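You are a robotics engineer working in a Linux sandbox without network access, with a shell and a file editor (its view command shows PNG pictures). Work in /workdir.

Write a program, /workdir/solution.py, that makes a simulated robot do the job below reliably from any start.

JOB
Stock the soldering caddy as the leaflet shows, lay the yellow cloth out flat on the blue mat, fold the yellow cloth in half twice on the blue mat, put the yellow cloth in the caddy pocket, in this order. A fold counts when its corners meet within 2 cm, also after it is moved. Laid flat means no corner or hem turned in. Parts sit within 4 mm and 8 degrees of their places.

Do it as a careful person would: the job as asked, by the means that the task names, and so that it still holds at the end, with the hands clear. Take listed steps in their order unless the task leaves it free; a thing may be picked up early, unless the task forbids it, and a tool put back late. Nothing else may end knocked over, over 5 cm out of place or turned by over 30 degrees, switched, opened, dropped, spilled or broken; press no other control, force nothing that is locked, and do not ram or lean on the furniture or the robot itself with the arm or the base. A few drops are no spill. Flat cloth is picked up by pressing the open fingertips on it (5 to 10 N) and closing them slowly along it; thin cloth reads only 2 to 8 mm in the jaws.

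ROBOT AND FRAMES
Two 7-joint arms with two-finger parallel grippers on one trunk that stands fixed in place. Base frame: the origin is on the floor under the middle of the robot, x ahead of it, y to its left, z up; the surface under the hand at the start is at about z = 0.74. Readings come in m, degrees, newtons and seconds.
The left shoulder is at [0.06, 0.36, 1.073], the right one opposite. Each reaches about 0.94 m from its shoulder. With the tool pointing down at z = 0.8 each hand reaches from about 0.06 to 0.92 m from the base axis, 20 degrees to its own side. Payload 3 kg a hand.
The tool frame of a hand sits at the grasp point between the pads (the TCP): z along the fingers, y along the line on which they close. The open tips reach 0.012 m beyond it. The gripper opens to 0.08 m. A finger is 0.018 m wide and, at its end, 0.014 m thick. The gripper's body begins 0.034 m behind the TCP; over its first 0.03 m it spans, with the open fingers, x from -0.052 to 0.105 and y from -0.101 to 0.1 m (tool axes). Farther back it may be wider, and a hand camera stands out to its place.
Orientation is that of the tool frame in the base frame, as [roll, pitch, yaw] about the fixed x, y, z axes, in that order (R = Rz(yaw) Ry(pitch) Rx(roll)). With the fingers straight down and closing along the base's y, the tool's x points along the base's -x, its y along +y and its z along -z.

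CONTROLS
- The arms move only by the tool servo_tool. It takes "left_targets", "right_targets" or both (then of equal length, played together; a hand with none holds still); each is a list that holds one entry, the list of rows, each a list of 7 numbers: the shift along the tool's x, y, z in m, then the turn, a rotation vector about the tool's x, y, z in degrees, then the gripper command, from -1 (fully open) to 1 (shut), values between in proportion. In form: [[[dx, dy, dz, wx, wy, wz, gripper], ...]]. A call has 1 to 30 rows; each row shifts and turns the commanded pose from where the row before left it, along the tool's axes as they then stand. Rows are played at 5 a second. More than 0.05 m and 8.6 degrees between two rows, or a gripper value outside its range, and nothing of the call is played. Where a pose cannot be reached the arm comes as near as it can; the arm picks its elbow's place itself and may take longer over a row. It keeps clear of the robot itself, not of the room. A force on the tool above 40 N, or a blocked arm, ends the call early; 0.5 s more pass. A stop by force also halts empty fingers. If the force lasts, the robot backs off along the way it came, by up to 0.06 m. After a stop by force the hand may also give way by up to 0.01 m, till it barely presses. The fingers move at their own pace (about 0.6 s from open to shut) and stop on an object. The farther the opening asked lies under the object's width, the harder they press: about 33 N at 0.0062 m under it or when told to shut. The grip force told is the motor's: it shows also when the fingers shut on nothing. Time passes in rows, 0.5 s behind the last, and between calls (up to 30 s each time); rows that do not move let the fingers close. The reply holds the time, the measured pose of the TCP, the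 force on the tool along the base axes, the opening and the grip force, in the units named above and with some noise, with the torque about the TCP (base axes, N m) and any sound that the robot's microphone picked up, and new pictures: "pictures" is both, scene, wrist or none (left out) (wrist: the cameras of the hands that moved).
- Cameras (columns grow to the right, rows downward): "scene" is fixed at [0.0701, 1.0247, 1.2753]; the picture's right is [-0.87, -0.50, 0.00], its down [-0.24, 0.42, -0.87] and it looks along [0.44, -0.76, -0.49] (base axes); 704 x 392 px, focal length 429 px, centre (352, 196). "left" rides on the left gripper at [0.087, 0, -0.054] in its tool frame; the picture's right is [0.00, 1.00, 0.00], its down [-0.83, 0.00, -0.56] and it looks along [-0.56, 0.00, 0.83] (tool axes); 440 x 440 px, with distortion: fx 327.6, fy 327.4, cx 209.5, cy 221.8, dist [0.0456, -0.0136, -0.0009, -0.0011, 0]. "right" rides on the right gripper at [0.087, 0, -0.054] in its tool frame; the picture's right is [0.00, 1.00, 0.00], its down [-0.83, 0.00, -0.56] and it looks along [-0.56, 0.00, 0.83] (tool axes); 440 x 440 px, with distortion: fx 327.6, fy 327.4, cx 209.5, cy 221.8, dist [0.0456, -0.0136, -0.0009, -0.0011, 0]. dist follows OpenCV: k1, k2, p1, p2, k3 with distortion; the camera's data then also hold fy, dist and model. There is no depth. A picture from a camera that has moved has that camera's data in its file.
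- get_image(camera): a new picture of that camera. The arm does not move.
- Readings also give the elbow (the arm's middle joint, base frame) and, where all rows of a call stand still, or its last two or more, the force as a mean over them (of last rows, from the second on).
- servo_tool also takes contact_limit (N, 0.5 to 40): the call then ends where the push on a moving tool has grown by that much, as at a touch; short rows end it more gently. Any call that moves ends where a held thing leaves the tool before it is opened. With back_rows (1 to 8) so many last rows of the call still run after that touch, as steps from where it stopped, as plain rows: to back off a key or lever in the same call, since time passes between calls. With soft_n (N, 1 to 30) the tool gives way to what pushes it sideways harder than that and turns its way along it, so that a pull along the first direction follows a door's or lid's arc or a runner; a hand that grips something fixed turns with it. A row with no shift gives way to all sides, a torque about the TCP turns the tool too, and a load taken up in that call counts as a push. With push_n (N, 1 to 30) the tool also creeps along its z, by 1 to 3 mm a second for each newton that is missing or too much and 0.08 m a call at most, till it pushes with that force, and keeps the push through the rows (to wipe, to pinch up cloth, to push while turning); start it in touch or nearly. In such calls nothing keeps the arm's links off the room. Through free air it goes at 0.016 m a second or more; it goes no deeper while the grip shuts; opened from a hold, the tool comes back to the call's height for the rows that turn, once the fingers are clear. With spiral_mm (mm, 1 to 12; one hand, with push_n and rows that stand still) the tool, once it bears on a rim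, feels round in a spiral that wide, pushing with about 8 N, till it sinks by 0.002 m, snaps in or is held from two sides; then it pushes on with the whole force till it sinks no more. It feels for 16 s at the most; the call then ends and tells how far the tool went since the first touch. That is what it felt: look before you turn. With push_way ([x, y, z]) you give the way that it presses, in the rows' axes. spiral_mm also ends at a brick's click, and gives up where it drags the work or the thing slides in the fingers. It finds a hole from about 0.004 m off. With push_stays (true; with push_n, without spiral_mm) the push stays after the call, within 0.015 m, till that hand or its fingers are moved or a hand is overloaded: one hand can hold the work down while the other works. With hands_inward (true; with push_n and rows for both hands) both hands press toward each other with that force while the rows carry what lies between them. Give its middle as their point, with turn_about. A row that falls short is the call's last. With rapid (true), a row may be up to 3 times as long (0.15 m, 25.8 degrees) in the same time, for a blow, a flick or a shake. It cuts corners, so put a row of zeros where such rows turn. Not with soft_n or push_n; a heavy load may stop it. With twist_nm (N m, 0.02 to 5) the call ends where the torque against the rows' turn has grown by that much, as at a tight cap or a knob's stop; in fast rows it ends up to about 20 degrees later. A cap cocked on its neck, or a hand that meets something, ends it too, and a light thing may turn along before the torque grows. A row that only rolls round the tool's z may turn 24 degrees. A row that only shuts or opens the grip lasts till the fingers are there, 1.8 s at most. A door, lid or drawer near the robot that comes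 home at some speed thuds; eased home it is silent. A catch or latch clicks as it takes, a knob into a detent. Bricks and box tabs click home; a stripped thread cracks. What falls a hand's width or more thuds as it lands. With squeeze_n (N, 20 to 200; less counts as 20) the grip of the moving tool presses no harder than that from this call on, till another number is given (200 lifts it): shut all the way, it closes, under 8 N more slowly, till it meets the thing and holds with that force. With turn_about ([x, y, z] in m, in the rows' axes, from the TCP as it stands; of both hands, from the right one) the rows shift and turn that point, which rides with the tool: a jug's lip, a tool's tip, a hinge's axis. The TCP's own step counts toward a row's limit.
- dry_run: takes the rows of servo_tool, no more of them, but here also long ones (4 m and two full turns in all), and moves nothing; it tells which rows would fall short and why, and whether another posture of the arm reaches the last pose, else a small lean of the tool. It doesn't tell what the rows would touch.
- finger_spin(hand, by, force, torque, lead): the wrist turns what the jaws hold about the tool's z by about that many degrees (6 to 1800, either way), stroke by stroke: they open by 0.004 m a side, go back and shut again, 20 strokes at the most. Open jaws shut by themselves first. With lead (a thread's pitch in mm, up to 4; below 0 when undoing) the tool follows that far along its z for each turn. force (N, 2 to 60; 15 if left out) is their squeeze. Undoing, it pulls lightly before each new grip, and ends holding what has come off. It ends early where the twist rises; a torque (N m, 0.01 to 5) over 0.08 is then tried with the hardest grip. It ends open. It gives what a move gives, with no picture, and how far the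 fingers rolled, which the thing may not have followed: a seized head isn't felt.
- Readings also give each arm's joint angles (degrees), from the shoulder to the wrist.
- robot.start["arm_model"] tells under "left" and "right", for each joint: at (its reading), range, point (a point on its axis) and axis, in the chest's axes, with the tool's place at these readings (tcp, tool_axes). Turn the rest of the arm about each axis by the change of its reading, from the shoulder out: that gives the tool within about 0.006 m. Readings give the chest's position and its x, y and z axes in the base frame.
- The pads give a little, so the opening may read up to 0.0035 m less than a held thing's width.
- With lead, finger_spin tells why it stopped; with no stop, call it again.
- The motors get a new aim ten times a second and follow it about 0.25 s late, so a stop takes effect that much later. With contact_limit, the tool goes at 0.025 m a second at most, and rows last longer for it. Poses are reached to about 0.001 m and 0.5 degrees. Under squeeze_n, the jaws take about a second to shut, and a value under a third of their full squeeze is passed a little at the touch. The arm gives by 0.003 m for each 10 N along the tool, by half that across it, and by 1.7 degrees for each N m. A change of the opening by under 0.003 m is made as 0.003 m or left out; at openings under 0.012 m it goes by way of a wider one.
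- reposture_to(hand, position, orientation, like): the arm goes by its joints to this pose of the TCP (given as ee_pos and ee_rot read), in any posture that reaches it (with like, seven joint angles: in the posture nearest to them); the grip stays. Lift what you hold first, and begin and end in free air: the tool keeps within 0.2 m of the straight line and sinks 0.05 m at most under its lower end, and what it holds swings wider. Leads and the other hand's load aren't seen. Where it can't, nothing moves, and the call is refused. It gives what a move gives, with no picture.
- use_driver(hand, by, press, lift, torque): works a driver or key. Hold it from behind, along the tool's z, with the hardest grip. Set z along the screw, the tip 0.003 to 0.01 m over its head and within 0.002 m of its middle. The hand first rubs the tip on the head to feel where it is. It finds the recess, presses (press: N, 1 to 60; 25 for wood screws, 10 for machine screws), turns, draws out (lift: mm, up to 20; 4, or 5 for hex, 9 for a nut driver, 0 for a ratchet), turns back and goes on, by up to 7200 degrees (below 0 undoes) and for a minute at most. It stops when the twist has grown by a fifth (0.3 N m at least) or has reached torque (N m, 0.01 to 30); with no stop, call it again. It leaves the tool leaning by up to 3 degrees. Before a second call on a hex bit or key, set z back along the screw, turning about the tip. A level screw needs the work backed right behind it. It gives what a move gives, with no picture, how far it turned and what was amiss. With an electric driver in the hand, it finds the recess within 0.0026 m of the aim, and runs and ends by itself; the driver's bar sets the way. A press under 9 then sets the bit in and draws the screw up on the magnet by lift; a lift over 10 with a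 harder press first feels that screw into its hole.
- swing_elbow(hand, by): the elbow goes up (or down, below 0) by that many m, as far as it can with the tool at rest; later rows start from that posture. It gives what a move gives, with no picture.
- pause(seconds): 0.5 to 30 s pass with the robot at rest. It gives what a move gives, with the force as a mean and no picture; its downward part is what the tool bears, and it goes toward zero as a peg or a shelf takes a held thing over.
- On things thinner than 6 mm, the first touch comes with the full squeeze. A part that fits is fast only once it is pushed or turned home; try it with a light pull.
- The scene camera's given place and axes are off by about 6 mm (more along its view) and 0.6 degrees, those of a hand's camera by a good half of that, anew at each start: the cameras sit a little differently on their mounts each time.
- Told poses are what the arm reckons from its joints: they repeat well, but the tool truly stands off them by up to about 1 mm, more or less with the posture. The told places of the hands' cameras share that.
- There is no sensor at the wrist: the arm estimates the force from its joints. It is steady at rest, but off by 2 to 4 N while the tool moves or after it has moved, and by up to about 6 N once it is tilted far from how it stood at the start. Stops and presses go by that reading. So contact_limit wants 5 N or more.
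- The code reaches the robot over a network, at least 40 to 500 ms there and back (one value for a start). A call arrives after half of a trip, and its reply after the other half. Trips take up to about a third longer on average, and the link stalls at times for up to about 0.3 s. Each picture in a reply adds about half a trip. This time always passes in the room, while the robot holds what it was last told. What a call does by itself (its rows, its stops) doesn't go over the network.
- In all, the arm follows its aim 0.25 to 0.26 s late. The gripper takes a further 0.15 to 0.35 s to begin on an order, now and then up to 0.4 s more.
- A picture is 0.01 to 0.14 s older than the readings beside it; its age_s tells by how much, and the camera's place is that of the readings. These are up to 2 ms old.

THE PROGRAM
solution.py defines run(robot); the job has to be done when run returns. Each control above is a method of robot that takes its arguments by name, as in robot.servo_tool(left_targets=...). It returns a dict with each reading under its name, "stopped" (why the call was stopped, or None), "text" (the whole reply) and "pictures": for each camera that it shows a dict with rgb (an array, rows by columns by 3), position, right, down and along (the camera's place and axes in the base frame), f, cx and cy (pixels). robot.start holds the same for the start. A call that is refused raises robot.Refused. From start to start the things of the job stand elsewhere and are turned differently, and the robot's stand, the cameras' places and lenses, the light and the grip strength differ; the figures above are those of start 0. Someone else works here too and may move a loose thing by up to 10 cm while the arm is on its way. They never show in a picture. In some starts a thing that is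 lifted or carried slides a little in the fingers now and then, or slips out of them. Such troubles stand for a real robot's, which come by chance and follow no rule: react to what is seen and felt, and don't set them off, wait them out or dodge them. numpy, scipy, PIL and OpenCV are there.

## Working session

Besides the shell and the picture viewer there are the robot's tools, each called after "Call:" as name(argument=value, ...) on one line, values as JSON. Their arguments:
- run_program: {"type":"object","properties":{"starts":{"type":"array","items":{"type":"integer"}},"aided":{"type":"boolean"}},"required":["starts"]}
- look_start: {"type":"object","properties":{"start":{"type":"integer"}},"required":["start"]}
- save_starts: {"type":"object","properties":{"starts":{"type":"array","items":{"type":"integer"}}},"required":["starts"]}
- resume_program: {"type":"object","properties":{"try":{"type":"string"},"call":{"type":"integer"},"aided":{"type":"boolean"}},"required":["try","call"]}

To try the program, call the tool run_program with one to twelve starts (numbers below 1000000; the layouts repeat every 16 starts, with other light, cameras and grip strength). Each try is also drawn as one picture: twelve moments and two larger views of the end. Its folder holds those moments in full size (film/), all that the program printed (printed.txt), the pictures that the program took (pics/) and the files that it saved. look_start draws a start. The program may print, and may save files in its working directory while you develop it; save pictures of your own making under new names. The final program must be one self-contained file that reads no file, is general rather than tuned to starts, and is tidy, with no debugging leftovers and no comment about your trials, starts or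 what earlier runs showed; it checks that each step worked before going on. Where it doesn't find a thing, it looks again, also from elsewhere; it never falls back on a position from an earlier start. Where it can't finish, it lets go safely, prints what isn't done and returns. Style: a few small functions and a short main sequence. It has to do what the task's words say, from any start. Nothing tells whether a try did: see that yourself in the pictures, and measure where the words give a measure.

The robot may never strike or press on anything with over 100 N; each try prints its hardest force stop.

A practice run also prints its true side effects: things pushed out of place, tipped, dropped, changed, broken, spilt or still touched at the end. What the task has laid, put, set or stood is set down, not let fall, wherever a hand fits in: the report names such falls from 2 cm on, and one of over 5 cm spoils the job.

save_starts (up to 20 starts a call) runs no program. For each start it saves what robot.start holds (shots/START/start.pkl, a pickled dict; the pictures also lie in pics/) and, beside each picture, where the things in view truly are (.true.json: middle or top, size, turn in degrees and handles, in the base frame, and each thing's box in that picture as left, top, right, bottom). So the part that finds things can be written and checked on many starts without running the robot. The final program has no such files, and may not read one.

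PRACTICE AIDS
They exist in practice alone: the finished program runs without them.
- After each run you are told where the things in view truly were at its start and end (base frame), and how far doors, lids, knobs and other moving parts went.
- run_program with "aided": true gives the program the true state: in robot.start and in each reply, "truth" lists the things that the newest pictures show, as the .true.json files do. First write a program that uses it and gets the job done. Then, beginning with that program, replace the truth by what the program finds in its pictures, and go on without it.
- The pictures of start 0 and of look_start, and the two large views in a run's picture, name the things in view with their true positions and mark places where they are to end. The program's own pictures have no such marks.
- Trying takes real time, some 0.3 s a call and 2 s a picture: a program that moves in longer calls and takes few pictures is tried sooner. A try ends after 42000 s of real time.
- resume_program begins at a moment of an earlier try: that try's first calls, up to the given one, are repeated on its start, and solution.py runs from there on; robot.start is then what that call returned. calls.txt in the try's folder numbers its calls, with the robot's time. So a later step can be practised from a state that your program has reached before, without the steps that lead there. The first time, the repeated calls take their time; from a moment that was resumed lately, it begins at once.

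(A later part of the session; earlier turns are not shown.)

Call:
run_program(starts=[576,578,580,582,593,595,600,602,619,623,631,637], aided=true)

```text
start 576: the program ran to its end; ended at 446 s after 175 calls; force stops 0; side effects: none; picture: runs/038_start576/film.png
truly, at the start (base frame, m): cleaner bottle middle [0.698, 0.386, 0.796], turned -94.0 degrees; flux bottle middle [0.765, 0.28, 0.78], turned 42.0 degrees; solder paste jar middle [0.619, 0.386, 0.772], turned -90.0 degrees; solder tube middle [0.535, 0.329, 0.789], turned -87.0 degrees; tip tinner pot middle [0.555, 0.386, 0.767], turned -90.0 degrees; solder mask bottle middle [0.407, 0.283, 0.752], turned 90.0 degrees; swab box middle [0.486, 0.417, 0.788], turned 84.0 degrees; braid box middle [0.491, 0.32, 0.776], turned -90.0 degrees; yellow cloth middle [0.544, -0.3, 0.756], its own corners [[0.636, -0.247, 0.742], [0.602, -0.327, 0.741], [0.504, -0.332, 0.741], [0.467, -0.223, 0.741]], 32% lying open; blue mat top [0.795, 0.095, 0.74], turned 90.0 degrees; caddy pocket top [0.585, 0.041, 0.754], turned -90.0 degrees; soldering caddy middle [0.585, 0.104, 0.761], turned -90.0 degrees; caddy leaflet middle [0.909, -0.014, 0.873], turned -92.0 degrees; caddy board middle [0.585, 0.17, 0.75], turned -90.0 degrees
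truly, at the end (base frame, m): cleaner bottle middle [0.698, 0.386, 0.796], turned -94.0 degrees; flux bottle middle [0.765, 0.28, 0.78], turned 42.0 degrees; solder paste jar middle [0.619, 0.386, 0.772], turned -90.0 degrees; solder tube middle [0.535, 0.329, 0.789], turned -87.0 degrees; tip tinner pot middle [0.555, 0.386, 0.767], turned -90.0 degrees; solder mask bottle middle [0.407, 0.283, 0.752], turned 90.0 degrees; swab box middle [0.486, 0.417, 0.788], turned 84.0 degrees; braid box middle [0.491, 0.32, 0.776], turned -90.0 degrees; yellow cloth middle [0.612, -0.013, 0.769], its own corners [[0.675, 0.062, 0.774], [0.67, -0.086, 0.76], [0.659, -0.093, 0.741], [0.644, 0.077, 0.762]], 29% lying open; blue mat top [0.795, 0.095, 0.74], turned 90.0 degrees; caddy pocket top [0.585, 0.041, 0.754], turned -90.0 degrees; soldering caddy middle [0.585, 0.104, 0.761], turned -90.0 degrees; caddy board middle [0.585, 0.17, 0.75], turned -90.0 degrees; caddy leaflet middle [0.909, -0.014, 0.873], turned -92.0 degrees
truly, parts that move: brown carton left bottom flap turns from 90 (shut) to 0 (open) degrees: 0 at the start, 0 to 0 on the way, 0 at the end; brown carton left wall turns from 90 (shut) to 0 (open) degrees: 2 at the start, 2 to 2 on the way, 2 at the end; brown carton left top flap turns from 90 (shut) to 0 (open) degrees: 0 at the start, 0 to 0 on the way, 0 at the end

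start 578: the program ran to its end; ended at 393 s after 151 calls; force stops 1, the hardest at 50 N; side effects: wiper is still touched; picture: runs/038_start578/film.png
truly, at the start (base frame, m): cleaner bottle middle [0.662, 0.561, 0.796], turned 57.0 degrees; flux bottle middle [0.697, 0.436, 0.78], turned -139.0 degrees; solder paste jar middle [0.571, 0.524, 0.772], turned -102.0 degrees; solder tube middle [0.462, 0.589, 0.779], turned 14.0 degrees; tip tinner pot middle [0.505, 0.536, 0.767], turned -90.0 degrees; solder mask bottle middle [0.591, 0.586, 0.776], turned 178.0 degrees; swab box middle [0.417, 0.637, 0.752], turned 169.0 degrees; braid box middle [0.359, 0.456, 0.749], turned 122.0 degrees; yellow cloth middle [0.565, -0.079, 0.758], its own corners [[0.669, -0.064, 0.745], [0.614, -0.122, 0.741], [0.529, -0.101, 0.741], [0.509, 0.001, 0.741]], 29% lying open; blue mat top [0.745, 0.245, 0.74], turned 90.0 degrees; caddy pocket top [0.535, 0.191, 0.754], turned -90.0 degrees; soldering caddy middle [0.535, 0.254, 0.761], turned -90.0 degrees; caddy board middle [0.535, 0.32, 0.75], turned -90.0 degrees; caddy leaflet middle [0.862, 0.331, 0.873], turned -91.0 degrees
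truly, at the end (base frame, m): cleaner bottle middle [0.662, 0.561, 0.796], turned 57.0 degrees; flux bottle middle [0.697, 0.436, 0.78], turned -139.0 degrees; solder paste jar middle [0.571, 0.524, 0.772], turned -102.0 degrees; solder tube middle [0.462, 0.589, 0.779], turned 14.0 degrees; tip tinner pot middle [0.505, 0.536, 0.767], turned -90.0 degrees; solder mask bottle middle [0.591, 0.586, 0.776], turned 178.0 degrees; swab box middle [0.417, 0.637, 0.752], turned 169.0 degrees; braid box middle [0.359, 0.456, 0.749], turned 122.0 degrees; yellow cloth middle [0.504, -0.106, 0.76], its own corners [[0.583, -0.011, 0.741], [0.438, -0.225, 0.763], [0.643, -0.118, 0.741], [0.419, 0.018, 0.778]], 44% lying open; blue mat top [0.745, 0.245, 0.74], turned 90.0 degrees; caddy pocket top [0.535, 0.191, 0.754], turned -90.0 degrees; logger box middle [0.475, -0.46, 0.76], turned -87.0 degrees; soldering caddy middle [0.535, 0.254, 0.761], turned -90.0 degrees; caddy board middle [0.535, 0.32, 0.75], turned -90.0 degrees; brown carton left bottom flap middle [0.435, -0.62, 0.748], turned to 0.0 degrees (shut 90.0, open 0.0); brown carton front bottom flap middle [0.431, -0.655, 0.742], turned to 0.0 degrees (shut 90.0, open 0.0)
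truly, parts that move: brown carton left bottom flap turns from 90 (shut) to 0 (open) degrees: 0 at the start, 0 to 0 on the way, 0 at the end; brown carton front bottom flap turns from 90 (shut) to 0 (open) degrees: 0 at the start, 0 to 0 on the way, 0 at the end; brown carton left wall turns from 90 (shut) to 0 (open) degrees: 2 at the start, 2 to 2 on the way, 2 at the end; brown carton back bottom flap turns from 90 (shut) to 0 (open) degrees: 0 at the start, 0 to 0 on the way, 0 at the end; brown carton back wall turns from 90 (shut) to 0 (open) degrees: 178 at the start, 178 to 178 on the way, 178 at the end; brown carton left top flap turns from 90 (shut) to 0 (open) degrees: 0 at the start, 0 to 0 on the way, 0 at the end
UNFINISHED the cloth could not be laid flat

start 580: the program ran to its end; ended at 584 s after 230 calls; force stops 3, the hardest at 53 N; side effects: none; picture: runs/038_start580/film.png
truly, at the start (base frame, m): cleaner bottle middle [0.534, 0.547, 0.76], turned -11.0 degrees; flux bottle middle [0.585, 0.339, 0.78], turned -31.0 degrees; solder paste jar middle [0.469, 0.436, 0.772], turned -90.0 degrees; solder tube middle [0.491, 0.521, 0.75], turned 180.0 degrees; tip tinner pot middle [0.376, 0.491, 0.762], turned 155.0 degrees; solder mask bottle middle [0.308, 0.431, 0.786], turned -23.0 degrees; swab box middle [0.26, 0.534, 0.761], turned -48.0 degrees; braid box middle [0.28, 0.377, 0.772], turned 175.0 degrees; yellow cloth middle [0.441, -0.191, 0.756], its own corners [[0.527, -0.11, 0.743], [0.511, -0.207, 0.741], [0.411, -0.234, 0.741], [0.356, -0.118, 0.751]], 32% lying open; blue mat top [0.645, 0.145, 0.74], turned 90.0 degrees; caddy pocket top [0.435, 0.091, 0.754], turned -90.0 degrees; soldering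 caddy middle [0.435, 0.154, 0.761], turned -90.0 degrees; caddy board middle [0.435, 0.22, 0.75], turned -90.0 degrees; caddy leaflet middle [0.772, 0.101, 0.873], turned -106.0 degrees
truly, at the end (base frame, m): cleaner bottle middle [0.534, 0.547, 0.76], turned -11.0 degrees; flux bottle middle [0.585, 0.339, 0.78], turned -31.0 degrees; solder paste jar middle [0.469, 0.436, 0.772], turned -90.0 degrees; solder tube middle [0.491, 0.521, 0.75], turned 180.0 degrees; tip tinner pot middle [0.376, 0.491, 0.762], turned 155.0 degrees; solder mask bottle middle [0.308, 0.431, 0.786], turned -23.0 degrees; swab box middle [0.26, 0.534, 0.761], turned -48.0 degrees; braid box middle [0.28, 0.377, 0.772], turned 175.0 degrees; yellow cloth middle [0.53, -0.334, 0.751], its own corners [[0.536, -0.434, 0.765], [0.555, -0.183, 0.78], [0.65, -0.382, 0.75], [0.555, -0.279, 0.746]], 34% lying open; blue mat top [0.645, 0.145, 0.74], turned 90.0 degrees; caddy pocket top [0.435, 0.091, 0.754], turned -90.0 degrees; servo box middle [0.535, -0.56, 0.757], turned -87.0 degrees; logger box middle [0.375, -0.56, 0.76], turned -87.0 degrees; brown carton left top flap middle [0.495, -0.72, 0.748], turned to 0.0 degrees (shut 90.0, open 0.0); brown carton left wall middle [0.415, -0.72, 0.748], turned to 2.0 degrees (shut 90.0, open 0.0); soldering caddy middle [0.435, 0.154, 0.761], turned -90.0 degrees
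truly, parts that move: brown carton left wall turns from 90 (shut) to 0 (open) degrees: 2 at the start, 2 to 2 on the way, 2 at the end; brown carton left top flap turns from 90 (shut) to 0 (open) degrees: 0 at the start, 0 to 0 on the way, 0 at the end; brown carton left bottom flap turns from 90 (shut) to 0 (open) degrees: 0 at the start, 0 to 0 on the way, 0 at the end
UNFINISHED time

start 582: the program ran to its end; ended at 478 s after 176 calls; force stops 0; side effects: none; picture: runs/038_start582/film.png
truly, at the start (base frame, m): cleaner bottle middle [0.717, 0.423, 0.76], turned -42.0 degrees; flux bottle middle [0.688, 0.24, 0.78], turned 131.0 degrees; solder paste jar middle [0.372, 0.405, 0.757], turned -141.0 degrees; solder tube middle [0.61, 0.346, 0.789], turned 146.0 degrees; tip tinner pot middle [0.572, 0.274, 0.767], turned 154.0 degrees; solder mask bottle middle [0.484, 0.261, 0.786], turned -13.0 degrees; swab box middle [0.529, 0.35, 0.788], turned -70.0 degrees; braid box middle [0.476, 0.35, 0.776], turned -70.0 degrees; yellow cloth middle [0.498, -0.24, 0.76], its own corners [[0.6, -0.232, 0.742], [0.534, -0.287, 0.741], [0.444, -0.23, 0.741], [0.542, -0.165, 0.749]], 24% lying open; blue mat top [0.745, 0.045, 0.74], turned 90.0 degrees; caddy pocket top [0.535, -0.009, 0.754], turned -90.0 degrees; soldering caddy middle [0.535, 0.054, 0.761], turned -90.0 degrees; caddy board middle [0.535, 0.12, 0.75], turned -90.0 degrees; caddy leaflet middle [0.87, 0.01, 0.873], turned -92.0 degrees
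truly, at the end (base frame, m): cleaner bottle middle [0.717, 0.423, 0.76], turned -42.0 degrees; flux bottle middle [0.688, 0.24, 0.78], turned 131.0 degrees; solder paste jar middle [0.372, 0.405, 0.757], turned -141.0 degrees; solder tube middle [0.61, 0.346, 0.789], turned 146.0 degrees; tip tinner pot middle [0.572, 0.274, 0.767], turned 154.0 degrees; solder mask bottle middle [0.484, 0.261, 0.786], turned -13.0 degrees; swab box middle [0.529, 0.35, 0.788], turned -70.0 degrees; braid box middle [0.476, 0.35, 0.776], turned -70.0 degrees; yellow cloth middle [0.584, -0.312, 0.752], its own corners [[0.531, -0.16, 0.741], [0.523, -0.266, 0.744], [0.578, -0.52, 0.75], [0.547, -0.296, 0.741]], 42% lying open; caddy pocket top [0.535, -0.009, 0.754], turned -90.0 degrees; servo box middle [0.635, -0.66, 0.757], turned -87.0 degrees; logger box middle [0.475, -0.66, 0.76], turned -87.0 degrees; soldering caddy middle [0.535, 0.054, 0.761], turned -90.0 degrees; brown carton left wall middle [0.515, -0.82, 0.748], turned to 2.0 degrees (shut 90.0, open 0.0); caddy board middle [0.535, 0.12, 0.75], turned -90.0 degrees; brown carton left bottom flap middle [0.435, -0.82, 0.748], turned to 0.0 degrees (shut 90.0, open 0.0)
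truly, parts that move: brown carton left wall turns from 90 (shut) to 0 (open) degrees: 2 at the start, 2 to 2 on the way, 2 at the end; brown carton left top flap turns from 90 (shut) to 0 (open) degrees: 0 at the start, 0 to 0 on the way, 0 at the end; brown carton left bottom flap turns from 90 (shut) to 0 (open) degrees: 0 at the start, 0 to 0 on the way, 0 at the end
UNFINISHED the cloth could not be laid flat

start 593: the program ran to its end; ended at 458 s after 181 calls; force stops 0; side effects: none; picture: runs/038_start593/film.png
truly, at the start (base frame, m): cleaner bottle middle [0.62, 0.485, 0.796], turned 93.0 degrees; flux bottle middle [0.615, 0.404, 0.79], turned -68.0 degrees; solder paste jar middle [0.519, 0.408, 0.772], turned -146.0 degrees; solder tube middle [0.556, 0.461, 0.789], turned -54.0 degrees; tip tinner pot middle [0.533, 0.529, 0.765], turned -121.0 degrees; solder mask bottle middle [0.408, 0.534, 0.776], turned 127.0 degrees; swab box middle [0.638, 0.538, 0.778], turned 165.0 degrees; braid box middle [0.36, 0.431, 0.749], turned -52.0 degrees; yellow cloth middle [0.592, -0.141, 0.757], its own corners [[0.702, -0.122, 0.744], [0.647, -0.193, 0.741], [0.547, -0.156, 0.741], [0.551, -0.037, 0.741]], 28% lying open; blue mat top [0.745, 0.195, 0.74], turned 90.0 degrees; caddy pocket top [0.535, 0.141, 0.754], turned -90.0 degrees; soldering caddy middle [0.535, 0.204, 0.761], turned -90.0 degrees; caddy board middle [0.535, 0.27, 0.75], turned -90.0 degrees
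truly, at the end (base frame, m): cleaner bottle middle [0.62, 0.485, 0.796], turned 93.0 degrees; flux bottle middle [0.615, 0.404, 0.79], turned -68.0 degrees; solder paste jar middle [0.519, 0.408, 0.772], turned -146.0 degrees; solder tube middle [0.556, 0.461, 0.789], turned -54.0 degrees; tip tinner pot middle [0.533, 0.529, 0.765], turned -121.0 degrees; solder mask bottle middle [0.408, 0.534, 0.776], turned 127.0 degrees; swab box middle [0.638, 0.538, 0.778], turned 165.0 degrees; braid box middle [0.36, 0.431, 0.749], turned -52.0 degrees; yellow cloth middle [0.541, 0.124, 0.759], its own corners [[0.602, 0.186, 0.755], [0.61, 0.19, 0.755], [0.622, 0.19, 0.755], [0.621, 0.182, 0.762]], 26% lying open; blue mat top [0.745, 0.195, 0.74], turned 90.0 degrees; caddy pocket top [0.535, 0.141, 0.754], turned -90.0 degrees; soldering caddy middle [0.535, 0.204, 0.761], turned -90.0 degrees; caddy board middle [0.535, 0.27, 0.75], turned -90.0 degrees; caddy leaflet middle [0.872, 0.161, 0.873], turned -104.0 degrees
truly, parts that move: brown carton left bottom flap turns from 90 (shut) to 0 (open) degrees: 0 at the start, 0 to 0 on the way, 0 at the end; brown carton left wall turns from 90 (shut) to 0 (open) degrees: 2 at the start, 2 to 2 on the way, 2 at the end; brown carton left top flap turns from 90 (shut) to 0 (open) degrees: 0 at the start, 0 to 0 on the way, 0 at the end; brown carton back bottom flap turns from 90 (shut) to 0 (open) degrees: 0 at the start, 0 to 0 on the way, 0 at the end

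start 595: the program ran to its end; ended at 460 s after 177 calls; force stops 0; side effects: none; picture: runs/038_start595/film.png
truly, at the start (base frame, m): cleaner bottle middle [0.581, 0.386, 0.796], turned -90.0 degrees; flux bottle middle [0.676, 0.287, 0.754], turned 89.0 degrees; solder paste jar middle [0.514, 0.46, 0.757], turned 4.0 degrees; solder tube middle [0.579, 0.439, 0.779], turned 136.0 degrees; tip tinner pot middle [0.454, 0.431, 0.764], turned -66.0 degrees; solder mask bottle middle [0.436, 0.347, 0.786], turned -58.0 degrees; swab box middle [0.502, 0.327, 0.788], turned 70.0 degrees; braid box middle [0.372, 0.38, 0.776], turned -116.0 degrees; yellow cloth middle [0.447, -0.254, 0.762], its own corners [[0.544, -0.235, 0.741], [0.485, -0.3, 0.741], [0.408, -0.291, 0.741], [0.458, -0.149, 0.76]], 22% lying open; blue mat top [0.695, 0.095, 0.74], turned 90.0 degrees; caddy pocket top [0.485, 0.041, 0.754], turned -90.0 degrees; caddy leaflet middle [0.793, -0.002, 0.873], turned -83.0 degrees; soldering caddy middle [0.485, 0.104, 0.761], turned -90.0 degrees; caddy board middle [0.485, 0.17, 0.75], turned -90.0 degrees
truly, at the end (base frame, m): cleaner bottle middle [0.581, 0.386, 0.796], turned -90.0 degrees; flux bottle middle [0.676, 0.287, 0.754], turned 89.0 degrees; solder paste jar middle [0.514, 0.46, 0.757], turned 4.0 degrees; solder tube middle [0.579, 0.439, 0.779], turned 136.0 degrees; tip tinner pot middle [0.454, 0.431, 0.764], turned -66.0 degrees; solder mask bottle middle [0.436, 0.347, 0.786], turned -59.0 degrees; swab box middle [0.502, 0.327, 0.788], turned 70.0 degrees; braid box middle [0.372, 0.38, 0.776], turned -116.0 degrees; yellow cloth middle [0.492, 0.029, 0.76], its own corners [[0.551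, 0.085, 0.755], [0.56, 0.093, 0.761], [0.566, 0.095, 0.774], [0.56, 0.083, 0.785]], 25% lying open; blue mat top [0.695, 0.095, 0.74], turned 90.0 degrees; caddy pocket top [0.485, 0.041, 0.754], turned -90.0 degrees; soldering caddy middle [0.485, 0.104, 0.761], turned -90.0 degrees; caddy board middle [0.485, 0.17, 0.75], turned -90.0 degrees; caddy leaflet middle [0.793, -0.002, 0.873], turned -83.0 degrees
truly, parts that move: brown carton left top flap turns from 90 (shut) to 0 (open) degrees: 0 at the start, 0 to 0 on the way, 0 at the end; brown carton left wall turns from 90 (shut) to 0 (open) degrees: 2 at the start, 2 to 2 on the way, 2 at the end; brown carton front top flap turns from 90 (shut) to 0 (open) degrees: 0 at the start, 0 to 0 on the way, 0 at the end; brown carton left bottom flap turns from 90 (shut) to 0 (open) degrees: 0 at the start, 0 to 0 on the way, 0 at the end

start 600: the program ran to its end; ended at 614 s after 258 calls; force stops 0; side effects: none; picture: runs/038_start600/film.png
truly, at the start (base frame, m): cleaner bottle middle [0.539, 0.45, 0.796], turned 8.0 degrees; flux bottle middle [0.589, 0.323, 0.78], turned 11.0 degrees; solder paste jar middle [0.375, 0.45, 0.772], turned 70.0 degrees; solder tube middle [0.449, 0.485, 0.779], turned -25.0 degrees; tip tinner pot middle [0.49, 0.373, 0.767], turned -19.0 degrees; solder mask bottle middle [0.256, 0.371, 0.752], turned -89.0 degrees; swab box middle [0.391, 0.367, 0.788], turned 5.0 degrees; braid box middle [0.262, 0.426, 0.749], turned 95.0 degrees; yellow cloth middle [0.496, -0.202, 0.757], its own corners [[0.587, -0.156, 0.749], [0.549, -0.227, 0.741], [0.441, -0.249, 0.741], [0.394, -0.144, 0.741]], 25% lying open; blue mat top [0.645, 0.145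, 0.74], turned 90.0 degrees; caddy pocket top [0.435, 0.091, 0.754], turned -90.0 degrees; caddy leaflet middle [0.751, 0.06, 0.873], turned -98.0 degrees; soldering caddy middle [0.435, 0.154, 0.761], turned -90.0 degrees; caddy board middle [0.435, 0.22, 0.75], turned -90.0 degrees
truly, at the end (base frame, m): cleaner bottle middle [0.539, 0.45, 0.796], turned 8.0 degrees; flux bottle middle [0.589, 0.323, 0.78], turned 11.0 degrees; solder paste jar middle [0.375, 0.45, 0.772], turned 70.0 degrees; solder tube middle [0.449, 0.485, 0.779], turned -25.0 degrees; tip tinner pot middle [0.49, 0.373, 0.767], turned -19.0 degrees; solder mask bottle middle [0.256, 0.371, 0.752], turned -89.0 degrees; swab box middle [0.391, 0.367, 0.788], turned 5.0 degrees; braid box middle [0.262, 0.426, 0.749], turned 95.0 degrees; yellow cloth middle [0.542, -0.231, 0.752], its own corners [[0.581, -0.237, 0.741], [0.594, -0.174, 0.741], [0.534, -0.135, 0.762], [0.513, -0.148, 0.741]], 30% lying open; blue mat top [0.645, 0.145, 0.74], turned 90.0 degrees; caddy pocket top [0.435, 0.091, 0.754], turned -90.0 degrees; soldering caddy middle [0.435, 0.154, 0.761], turned -90.0 degrees; caddy board middle [0.435, 0.22, 0.75], turned -90.0 degrees; caddy leaflet middle [0.756, 0.058, 0.873], turned -97.0 degrees; servo box middle [0.535, -0.56, 0.757], turned -87.0 degrees
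truly, parts that move: brown carton left wall turns from 90 (shut) to 0 (open) degrees: 2 at the start, 2 to 2 on the way, 2 at the end; brown carton left top flap turns from 90 (shut) to 0 (open) degrees: 0 at the start, 0 to 0 on the way, 0 at the end; brown carton left bottom flap turns from 90 (shut) to 0 (open) degrees: 0 at the start, 0 to 0 on the way, 0 at the end
UNFINISHED time

start 602: the program ran to its end; ended at 573 s after 221 calls; force stops 6, the hardest at 62 N; side effects: none; picture: runs/038_start602/film.png
truly, at the start (base frame, m): cleaner bottle middle [0.579, 0.349, 0.796], turned -91.0 degrees; flux bottle middle [0.681, 0.302, 0.754], turned -89.0 degrees; solder paste jar middle [0.512, 0.286, 0.772], turned -163.0 degrees; solder tube middle [0.526, 0.421, 0.75], turned 0.0 degrees; tip tinner pot middle [0.332, 0.237, 0.763], turned 77.0 degrees; solder mask bottle middle [0.303, 0.314, 0.752], turned -90.0 degrees; swab box middle [0.42, 0.268, 0.788], turned -129.0 degrees; braid box middle [0.471, 0.389, 0.766], turned -160.0 degrees; yellow cloth middle [0.463, -0.244, 0.758], its own corners [[0.574, -0.269, 0.743], [0.504, -0.306, 0.741], [0.412, -0.228, 0.741], [0.5, -0.181, 0.761]], 28% lying open; blue mat top [0.695, 0.045, 0.74], turned 90.0 degrees; caddy pocket top [0.485, -0.009, 0.754], turned -90.0 degrees; soldering caddy middle [0.485, 0.054, 0.761], turned -90.0 degrees; caddy board middle [0.485, 0.12, 0.75], turned -90.0 degrees; caddy leaflet middle [0.807, 0.129, 0.873], turned -93.0 degrees
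truly, at the end (base frame, m): cleaner bottle middle [0.579, 0.349, 0.796], turned -91.0 degrees; flux bottle middle [0.681, 0.302, 0.754], turned -89.0 degrees; solder paste jar middle [0.512, 0.286, 0.772], turned -163.0 degrees; solder tube middle [0.526, 0.421, 0.75], turned 0.0 degrees; tip tinner pot middle [0.332, 0.237, 0.763], turned 77.0 degrees; solder mask bottle middle [0.303, 0.314, 0.752], turned -90.0 degrees; swab box middle [0.42, 0.268, 0.788], turned -129.0 degrees; braid box middle [0.471, 0.389, 0.766], turned -160.0 degrees; yellow cloth middle [0.541, -0.302, 0.744], its own corners [[0.695, -0.436, 0.741], [0.667, -0.142, 0.749], [0.422, -0.168, 0.749], [0.461, -0.433, 0.741]], 87% lying open; blue mat top [0.695, 0.045, 0.74], turned 90.0 degrees; caddy pocket top [0.485, -0.009, 0.754], turned -90.0 degrees; soldering caddy middle [0.485, 0.054, 0.761], turned -90.0 degrees; caddy board middle [0.485, 0.12, 0.75], turned -90.0 degrees
truly, parts that move: brown carton left bottom flap turns from 90 (shut) to 0 (open) degrees: 0 at the start, 0 to 0 on the way, 0 at the end; brown carton left wall turns from 90 (shut) to 0 (open) degrees: 2 at the start, 2 to 2 on the way, 2 at the end; brown carton left top flap turns from 90 (shut) to 0 (open) degrees: 0 at the start, 0 to 0 on the way, 0 at the end
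UNFINISHED time

start 619: the program ran to its end; ended at 449 s after 178 calls; force stops 0; side effects: none; picture: runs/038_start619/film.png
truly, at the start (base frame, m): cleaner bottle middle [0.631, 0.436, 0.796], turned -90.0 degrees; flux bottle middle [0.69, 0.359, 0.78], turned -88.0 degrees; solder paste jar middle [0.58, 0.371, 0.772], turned -48.0 degrees; solder tube middle [0.55, 0.483, 0.779], turned 134.0 degrees; tip tinner pot middle [0.501, 0.413, 0.767], turned -70.0 degrees; solder mask bottle middle [0.351, 0.442, 0.752], turned -89.0 degrees; swab box middle [0.447, 0.486, 0.778], turned -11.0 degrees; braid box middle [0.38, 0.337, 0.772], turned 28.0 degrees; yellow cloth middle [0.539, -0.233, 0.762], its own corners [[0.631, -0.21, 0.741], [0.572, -0.283, 0.741], [0.487, -0.229, 0.743], [0.584, -0.168, 0.744]], 20% lying open; blue mat top [0.745, 0.145, 0.74], turned 90.0 degrees; caddy pocket top [0.535, 0.091, 0.754], turned -90.0 degrees; soldering caddy middle [0.535, 0.154, 0.761], turned -90.0 degrees; caddy board middle [0.535, 0.22, 0.75], turned -90.0 degrees; caddy leaflet middle [0.836, 0.225, 0.873], turned -91.0 degrees
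truly, at the end (base frame, m): cleaner bottle middle [0.631, 0.436, 0.796], turned -90.0 degrees; flux bottle middle [0.69, 0.359, 0.78], turned -88.0 degrees; solder paste jar middle [0.58, 0.371, 0.772], turned -48.0 degrees; solder tube middle [0.55, 0.483, 0.779], turned 134.0 degrees; tip tinner pot middle [0.501, 0.413, 0.767], turned -70.0 degrees; solder mask bottle middle [0.351, 0.442, 0.752], turned -89.0 degrees; swab box middle [0.447, 0.486, 0.778], turned -11.0 degrees; braid box middle [0.38, 0.337, 0.772], turned 28.0 degrees; yellow cloth middle [0.619, -0.19, 0.742], its own corners [[0.469, -0.053, 0.752], [0.487, -0.344, 0.754], [0.769, -0.331, 0.743], [0.751, -0.043, 0.753]], 97% lying open; blue mat top [0.745, 0.145, 0.74], turned 90.0 degrees; caddy pocket top [0.535, 0.091, 0.754], turned -90.0 degrees; servo box middle [0.635, -0.56, 0.757], turned -87.0 degrees; soldering caddy middle [0.535, 0.154, 0.761], turned -90.0 degrees; caddy board middle [0.535, 0.22, 0.75], turned -90.0 degrees
truly, parts that move: brown carton left bottom flap turns from 90 (shut) to 0 (open) degrees: 0 at the start, 0 to 0 on the way, 0 at the end; brown carton left wall turns from 90 (shut) to 0 (open) degrees: 2 at the start, 2 to 2 on the way, 2 at the end; brown carton left top flap turns from 90 (shut) to 0 (open) degrees: 0 at the start, 0 to 0 on the way, 0 at the end
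UNFINISHED the cloth could not be laid flat

start 623: the program ran to its end; ended at 653 s after 260 calls; force stops 5, the hardest at 50 N; side effects: none; picture: runs/038_start623/film.png
truly, at the start (base frame, m): cleaner bottle middle [0.528, 0.49, 0.76], turned -178.0 degrees; flux bottle middle [0.613, 0.294, 0.78], turned -179.0 degrees; solder paste jar middle [0.462, 0.368, 0.772], turned -2.0 degrees; solder tube middle [0.469, 0.32, 0.789], turned -90.0 degrees; tip tinner pot middle [0.405, 0.386, 0.767], turned -90.0 degrees; solder mask bottle middle [0.252, 0.348, 0.752], turned 90.0 degrees; swab box middle [0.3, 0.476, 0.752], turned 47.0 degrees; braid box middle [0.341, 0.32, 0.776], turned -90.0 degrees; yellow cloth middle [0.385, -0.214, 0.756], its own corners [[0.501, -0.205, 0.743], [0.434, -0.26, 0.741], [0.289, -0.224, 0.741], [0.328, -0.104, 0.741]], 31% lying open; blue mat top [0.645, 0.095, 0.74], turned 90.0 degrees; caddy pocket top [0.435, 0.041, 0.754], turned -90.0 degrees; soldering caddy middle [0.435, 0.104, 0.761], turned -90.0 degrees; caddy board middle [0.435, 0.17, 0.75], turned -90.0 degrees; caddy leaflet middle [0.758, 0.18, 0.873], turned -86.0 degrees
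truly, at the end (base frame, m): cleaner bottle middle [0.528, 0.49, 0.76], turned -178.0 degrees; flux bottle middle [0.613, 0.294, 0.78], turned -179.0 degrees; solder paste jar middle [0.462, 0.368, 0.772], turned -2.0 degrees; solder tube middle [0.469, 0.32, 0.789], turned -90.0 degrees; tip tinner pot middle [0.405, 0.386, 0.767], turned -90.0 degrees; swab box middle [0.3, 0.476, 0.752], turned 47.0 degrees; braid box middle [0.341, 0.32, 0.776], turned -90.0 degrees; yellow cloth middle [0.426, 0.009, 0.765], its own corners [[0.472, 0.013, 0.756], [0.47, -0.004, 0.755], [0.518, 0.064, 0.76], [0.518, 0.06, 0.761]], 25% lying open; blue mat top [0.645, 0.095, 0.74], turned 90.0 degrees; caddy pocket top [0.435, 0.041, 0.754], turned -90.0 degrees; soldering caddy middle [0.435, 0.104, 0.761], turned -90.0 degrees; caddy board middle [0.435, 0.17, 0.75], turned -90.0 degrees; caddy leaflet middle [0.758, 0.18, 0.873], turned -86.0 degrees

start 631: the program ran to its end; ended at 617 s after 223 calls; force stops 1, the hardest at 55 N; side effects: none; picture: runs/038_start631/film.png
truly, at the start (base frame, m): cleaner bottle middle [0.609, 0.383, 0.796], turned 0.0 degrees; flux bottle middle [0.635, 0.264, 0.78], turned -74.0 degrees; solder paste jar middle [0.462, 0.419, 0.772], turned -36.0 degrees; solder tube middle [0.504, 0.303, 0.789], turned 1.0 degrees; tip tinner pot middle [0.452, 0.328, 0.767], turned -155.0 degrees; solder mask bottle middle [0.296, 0.262, 0.752], turned 92.0 degrees; swab box middle [0.401, 0.405, 0.788], turned 99.0 degrees; braid box middle [0.37, 0.355, 0.776], turned -12.0 degrees; yellow cloth middle [0.539, -0.231, 0.759], its own corners [[0.642, -0.227, 0.755], [0.581, -0.289, 0.741], [0.487, -0.235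, 0.741], [0.551, -0.141, 0.741]], 25% lying open; blue mat top [0.695, 0.095, 0.74], turned 90.0 degrees; caddy pocket top [0.485, 0.041, 0.754], turned -90.0 degrees; soldering caddy middle [0.485, 0.104, 0.761], turned -90.0 degrees; caddy board middle [0.485, 0.17, 0.75], turned -90.0 degrees; caddy leaflet middle [0.812, 0.01, 0.873], turned -83.0 degrees
truly, at the end (base frame, m): solder mask bottle middle [0.296, 0.262, 0.752], turned 92.0 degrees; yellow cloth middle [0.558, -0.274, 0.742], its own corners [[0.375, -0.183, 0.754], [0.648, -0.093, 0.741], [0.741, -0.368, 0.749], [0.477, -0.449, 0.755]], 96% lying open; blue mat top [0.695, 0.095, 0.74], turned 90.0 degrees; caddy board middle [0.485, 0.17, 0.75], turned -90.0 degrees
truly, parts that move: brown carton left top flap turns from 90 (shut) to 0 (open) degrees: 0 at the start, 0 to 0 on the way, 0 at the end; brown carton left wall turns from 90 (shut) to 0 (open) degrees: 2 at the start, 2 to 2 on the way, 2 at the end; brown carton front top flap turns from 90 (shut) to 0 (open) degrees: 0 at the start, 0 to 0 on the way, 0 at the end
UNFINISHED time

start 637: the program ran to its end; ended at 482 s after 172 calls; force stops 2, the hardest at 51 N; side effects: none; picture: runs/038_start637/film.png
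truly, at the start (base frame, m): cleaner bottle middle [0.745, 0.403, 0.76], turned 88.0 degrees; flux bottle middle [0.685, 0.239, 0.78], turned 94.0 degrees; solder paste jar middle [0.537, 0.326, 0.772], turned -156.0 degrees; solder tube middle [0.42, 0.435, 0.779], turned 99.0 degrees; tip tinner pot middle [0.505, 0.386, 0.767], turned -90.0 degrees; solder mask bottle middle [0.614, 0.414, 0.786], turned 162.0 degrees; swab box middle [0.432, 0.38, 0.788], turned -47.0 degrees; braid box middle [0.441, 0.32, 0.776], turned -90.0 degrees; yellow cloth middle [0.567, -0.191, 0.759], its own corners [[0.673, -0.179, 0.741], [0.602, -0.247, 0.741], [0.518, -0.182, 0.741], [0.623, -0.124, 0.755]], 27% lying open; blue mat top [0.745, 0.095, 0.74], turned 90.0 degrees; caddy pocket top [0.535, 0.041, 0.754], turned -90.0 degrees; soldering caddy middle [0.535, 0.104, 0.761], turned -90.0 degrees; caddy board middle [0.535, 0.17, 0.75], turned -90.0 degrees; caddy leaflet middle [0.871, 0.167, 0.873], turned -91.0 degrees
truly, at the end (base frame, m): cleaner bottle middle [0.745, 0.403, 0.76], turned 88.0 degrees; flux bottle middle [0.685, 0.239, 0.78], turned 94.0 degrees; solder paste jar middle [0.537, 0.326, 0.772], turned -156.0 degrees; solder tube middle [0.42, 0.435, 0.779], turned 99.0 degrees; tip tinner pot middle [0.505, 0.386, 0.767], turned -90.0 degrees; solder mask bottle middle [0.614, 0.414, 0.786], turned 162.0 degrees; swab box middle [0.432, 0.38, 0.788], turned -47.0 degrees; braid box middle [0.441, 0.32, 0.776], turned -90.0 degrees; yellow cloth middle [0.539, -0.296, 0.742], its own corners [[0.683, -0.148, 0.744], [0.665, -0.429, 0.754], [0.394, -0.442, 0.741], [0.394, -0.151, 0.754]], 97% lying open; blue mat top [0.745, 0.095, 0.74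], turned 90.0 degrees; caddy pocket top [0.535, 0.041, 0.754], turned -90.0 degrees; servo box middle [0.635, -0.61, 0.757], turned -87.0 degrees; soldering caddy middle [0.535, 0.104, 0.761], turned -90.0 degrees; caddy board middle [0.535, 0.17, 0.75], turned -90.0 degrees
truly, parts that move: brown carton left bottom flap turns from 90 (shut) to 0 (open) degrees: 0 at the start, 0 to 0 on the way, 0 at the end; brown carton left wall turns from 90 (shut) to 0 (open) degrees: 2 at the start, 2 to 2 on the way, 2 at the end; brown carton front bottom flap turns from 90 (shut) to 0 (open) degrees: 0 at the start, 0 to 0 on the way, 0 at the end; brown carton left top flap turns from 90 (shut) to 0 (open) degrees: 0 at the start, 0 to 0 on the way, 0 at the end
UNFINISHED the cloth could not be laid flat
```

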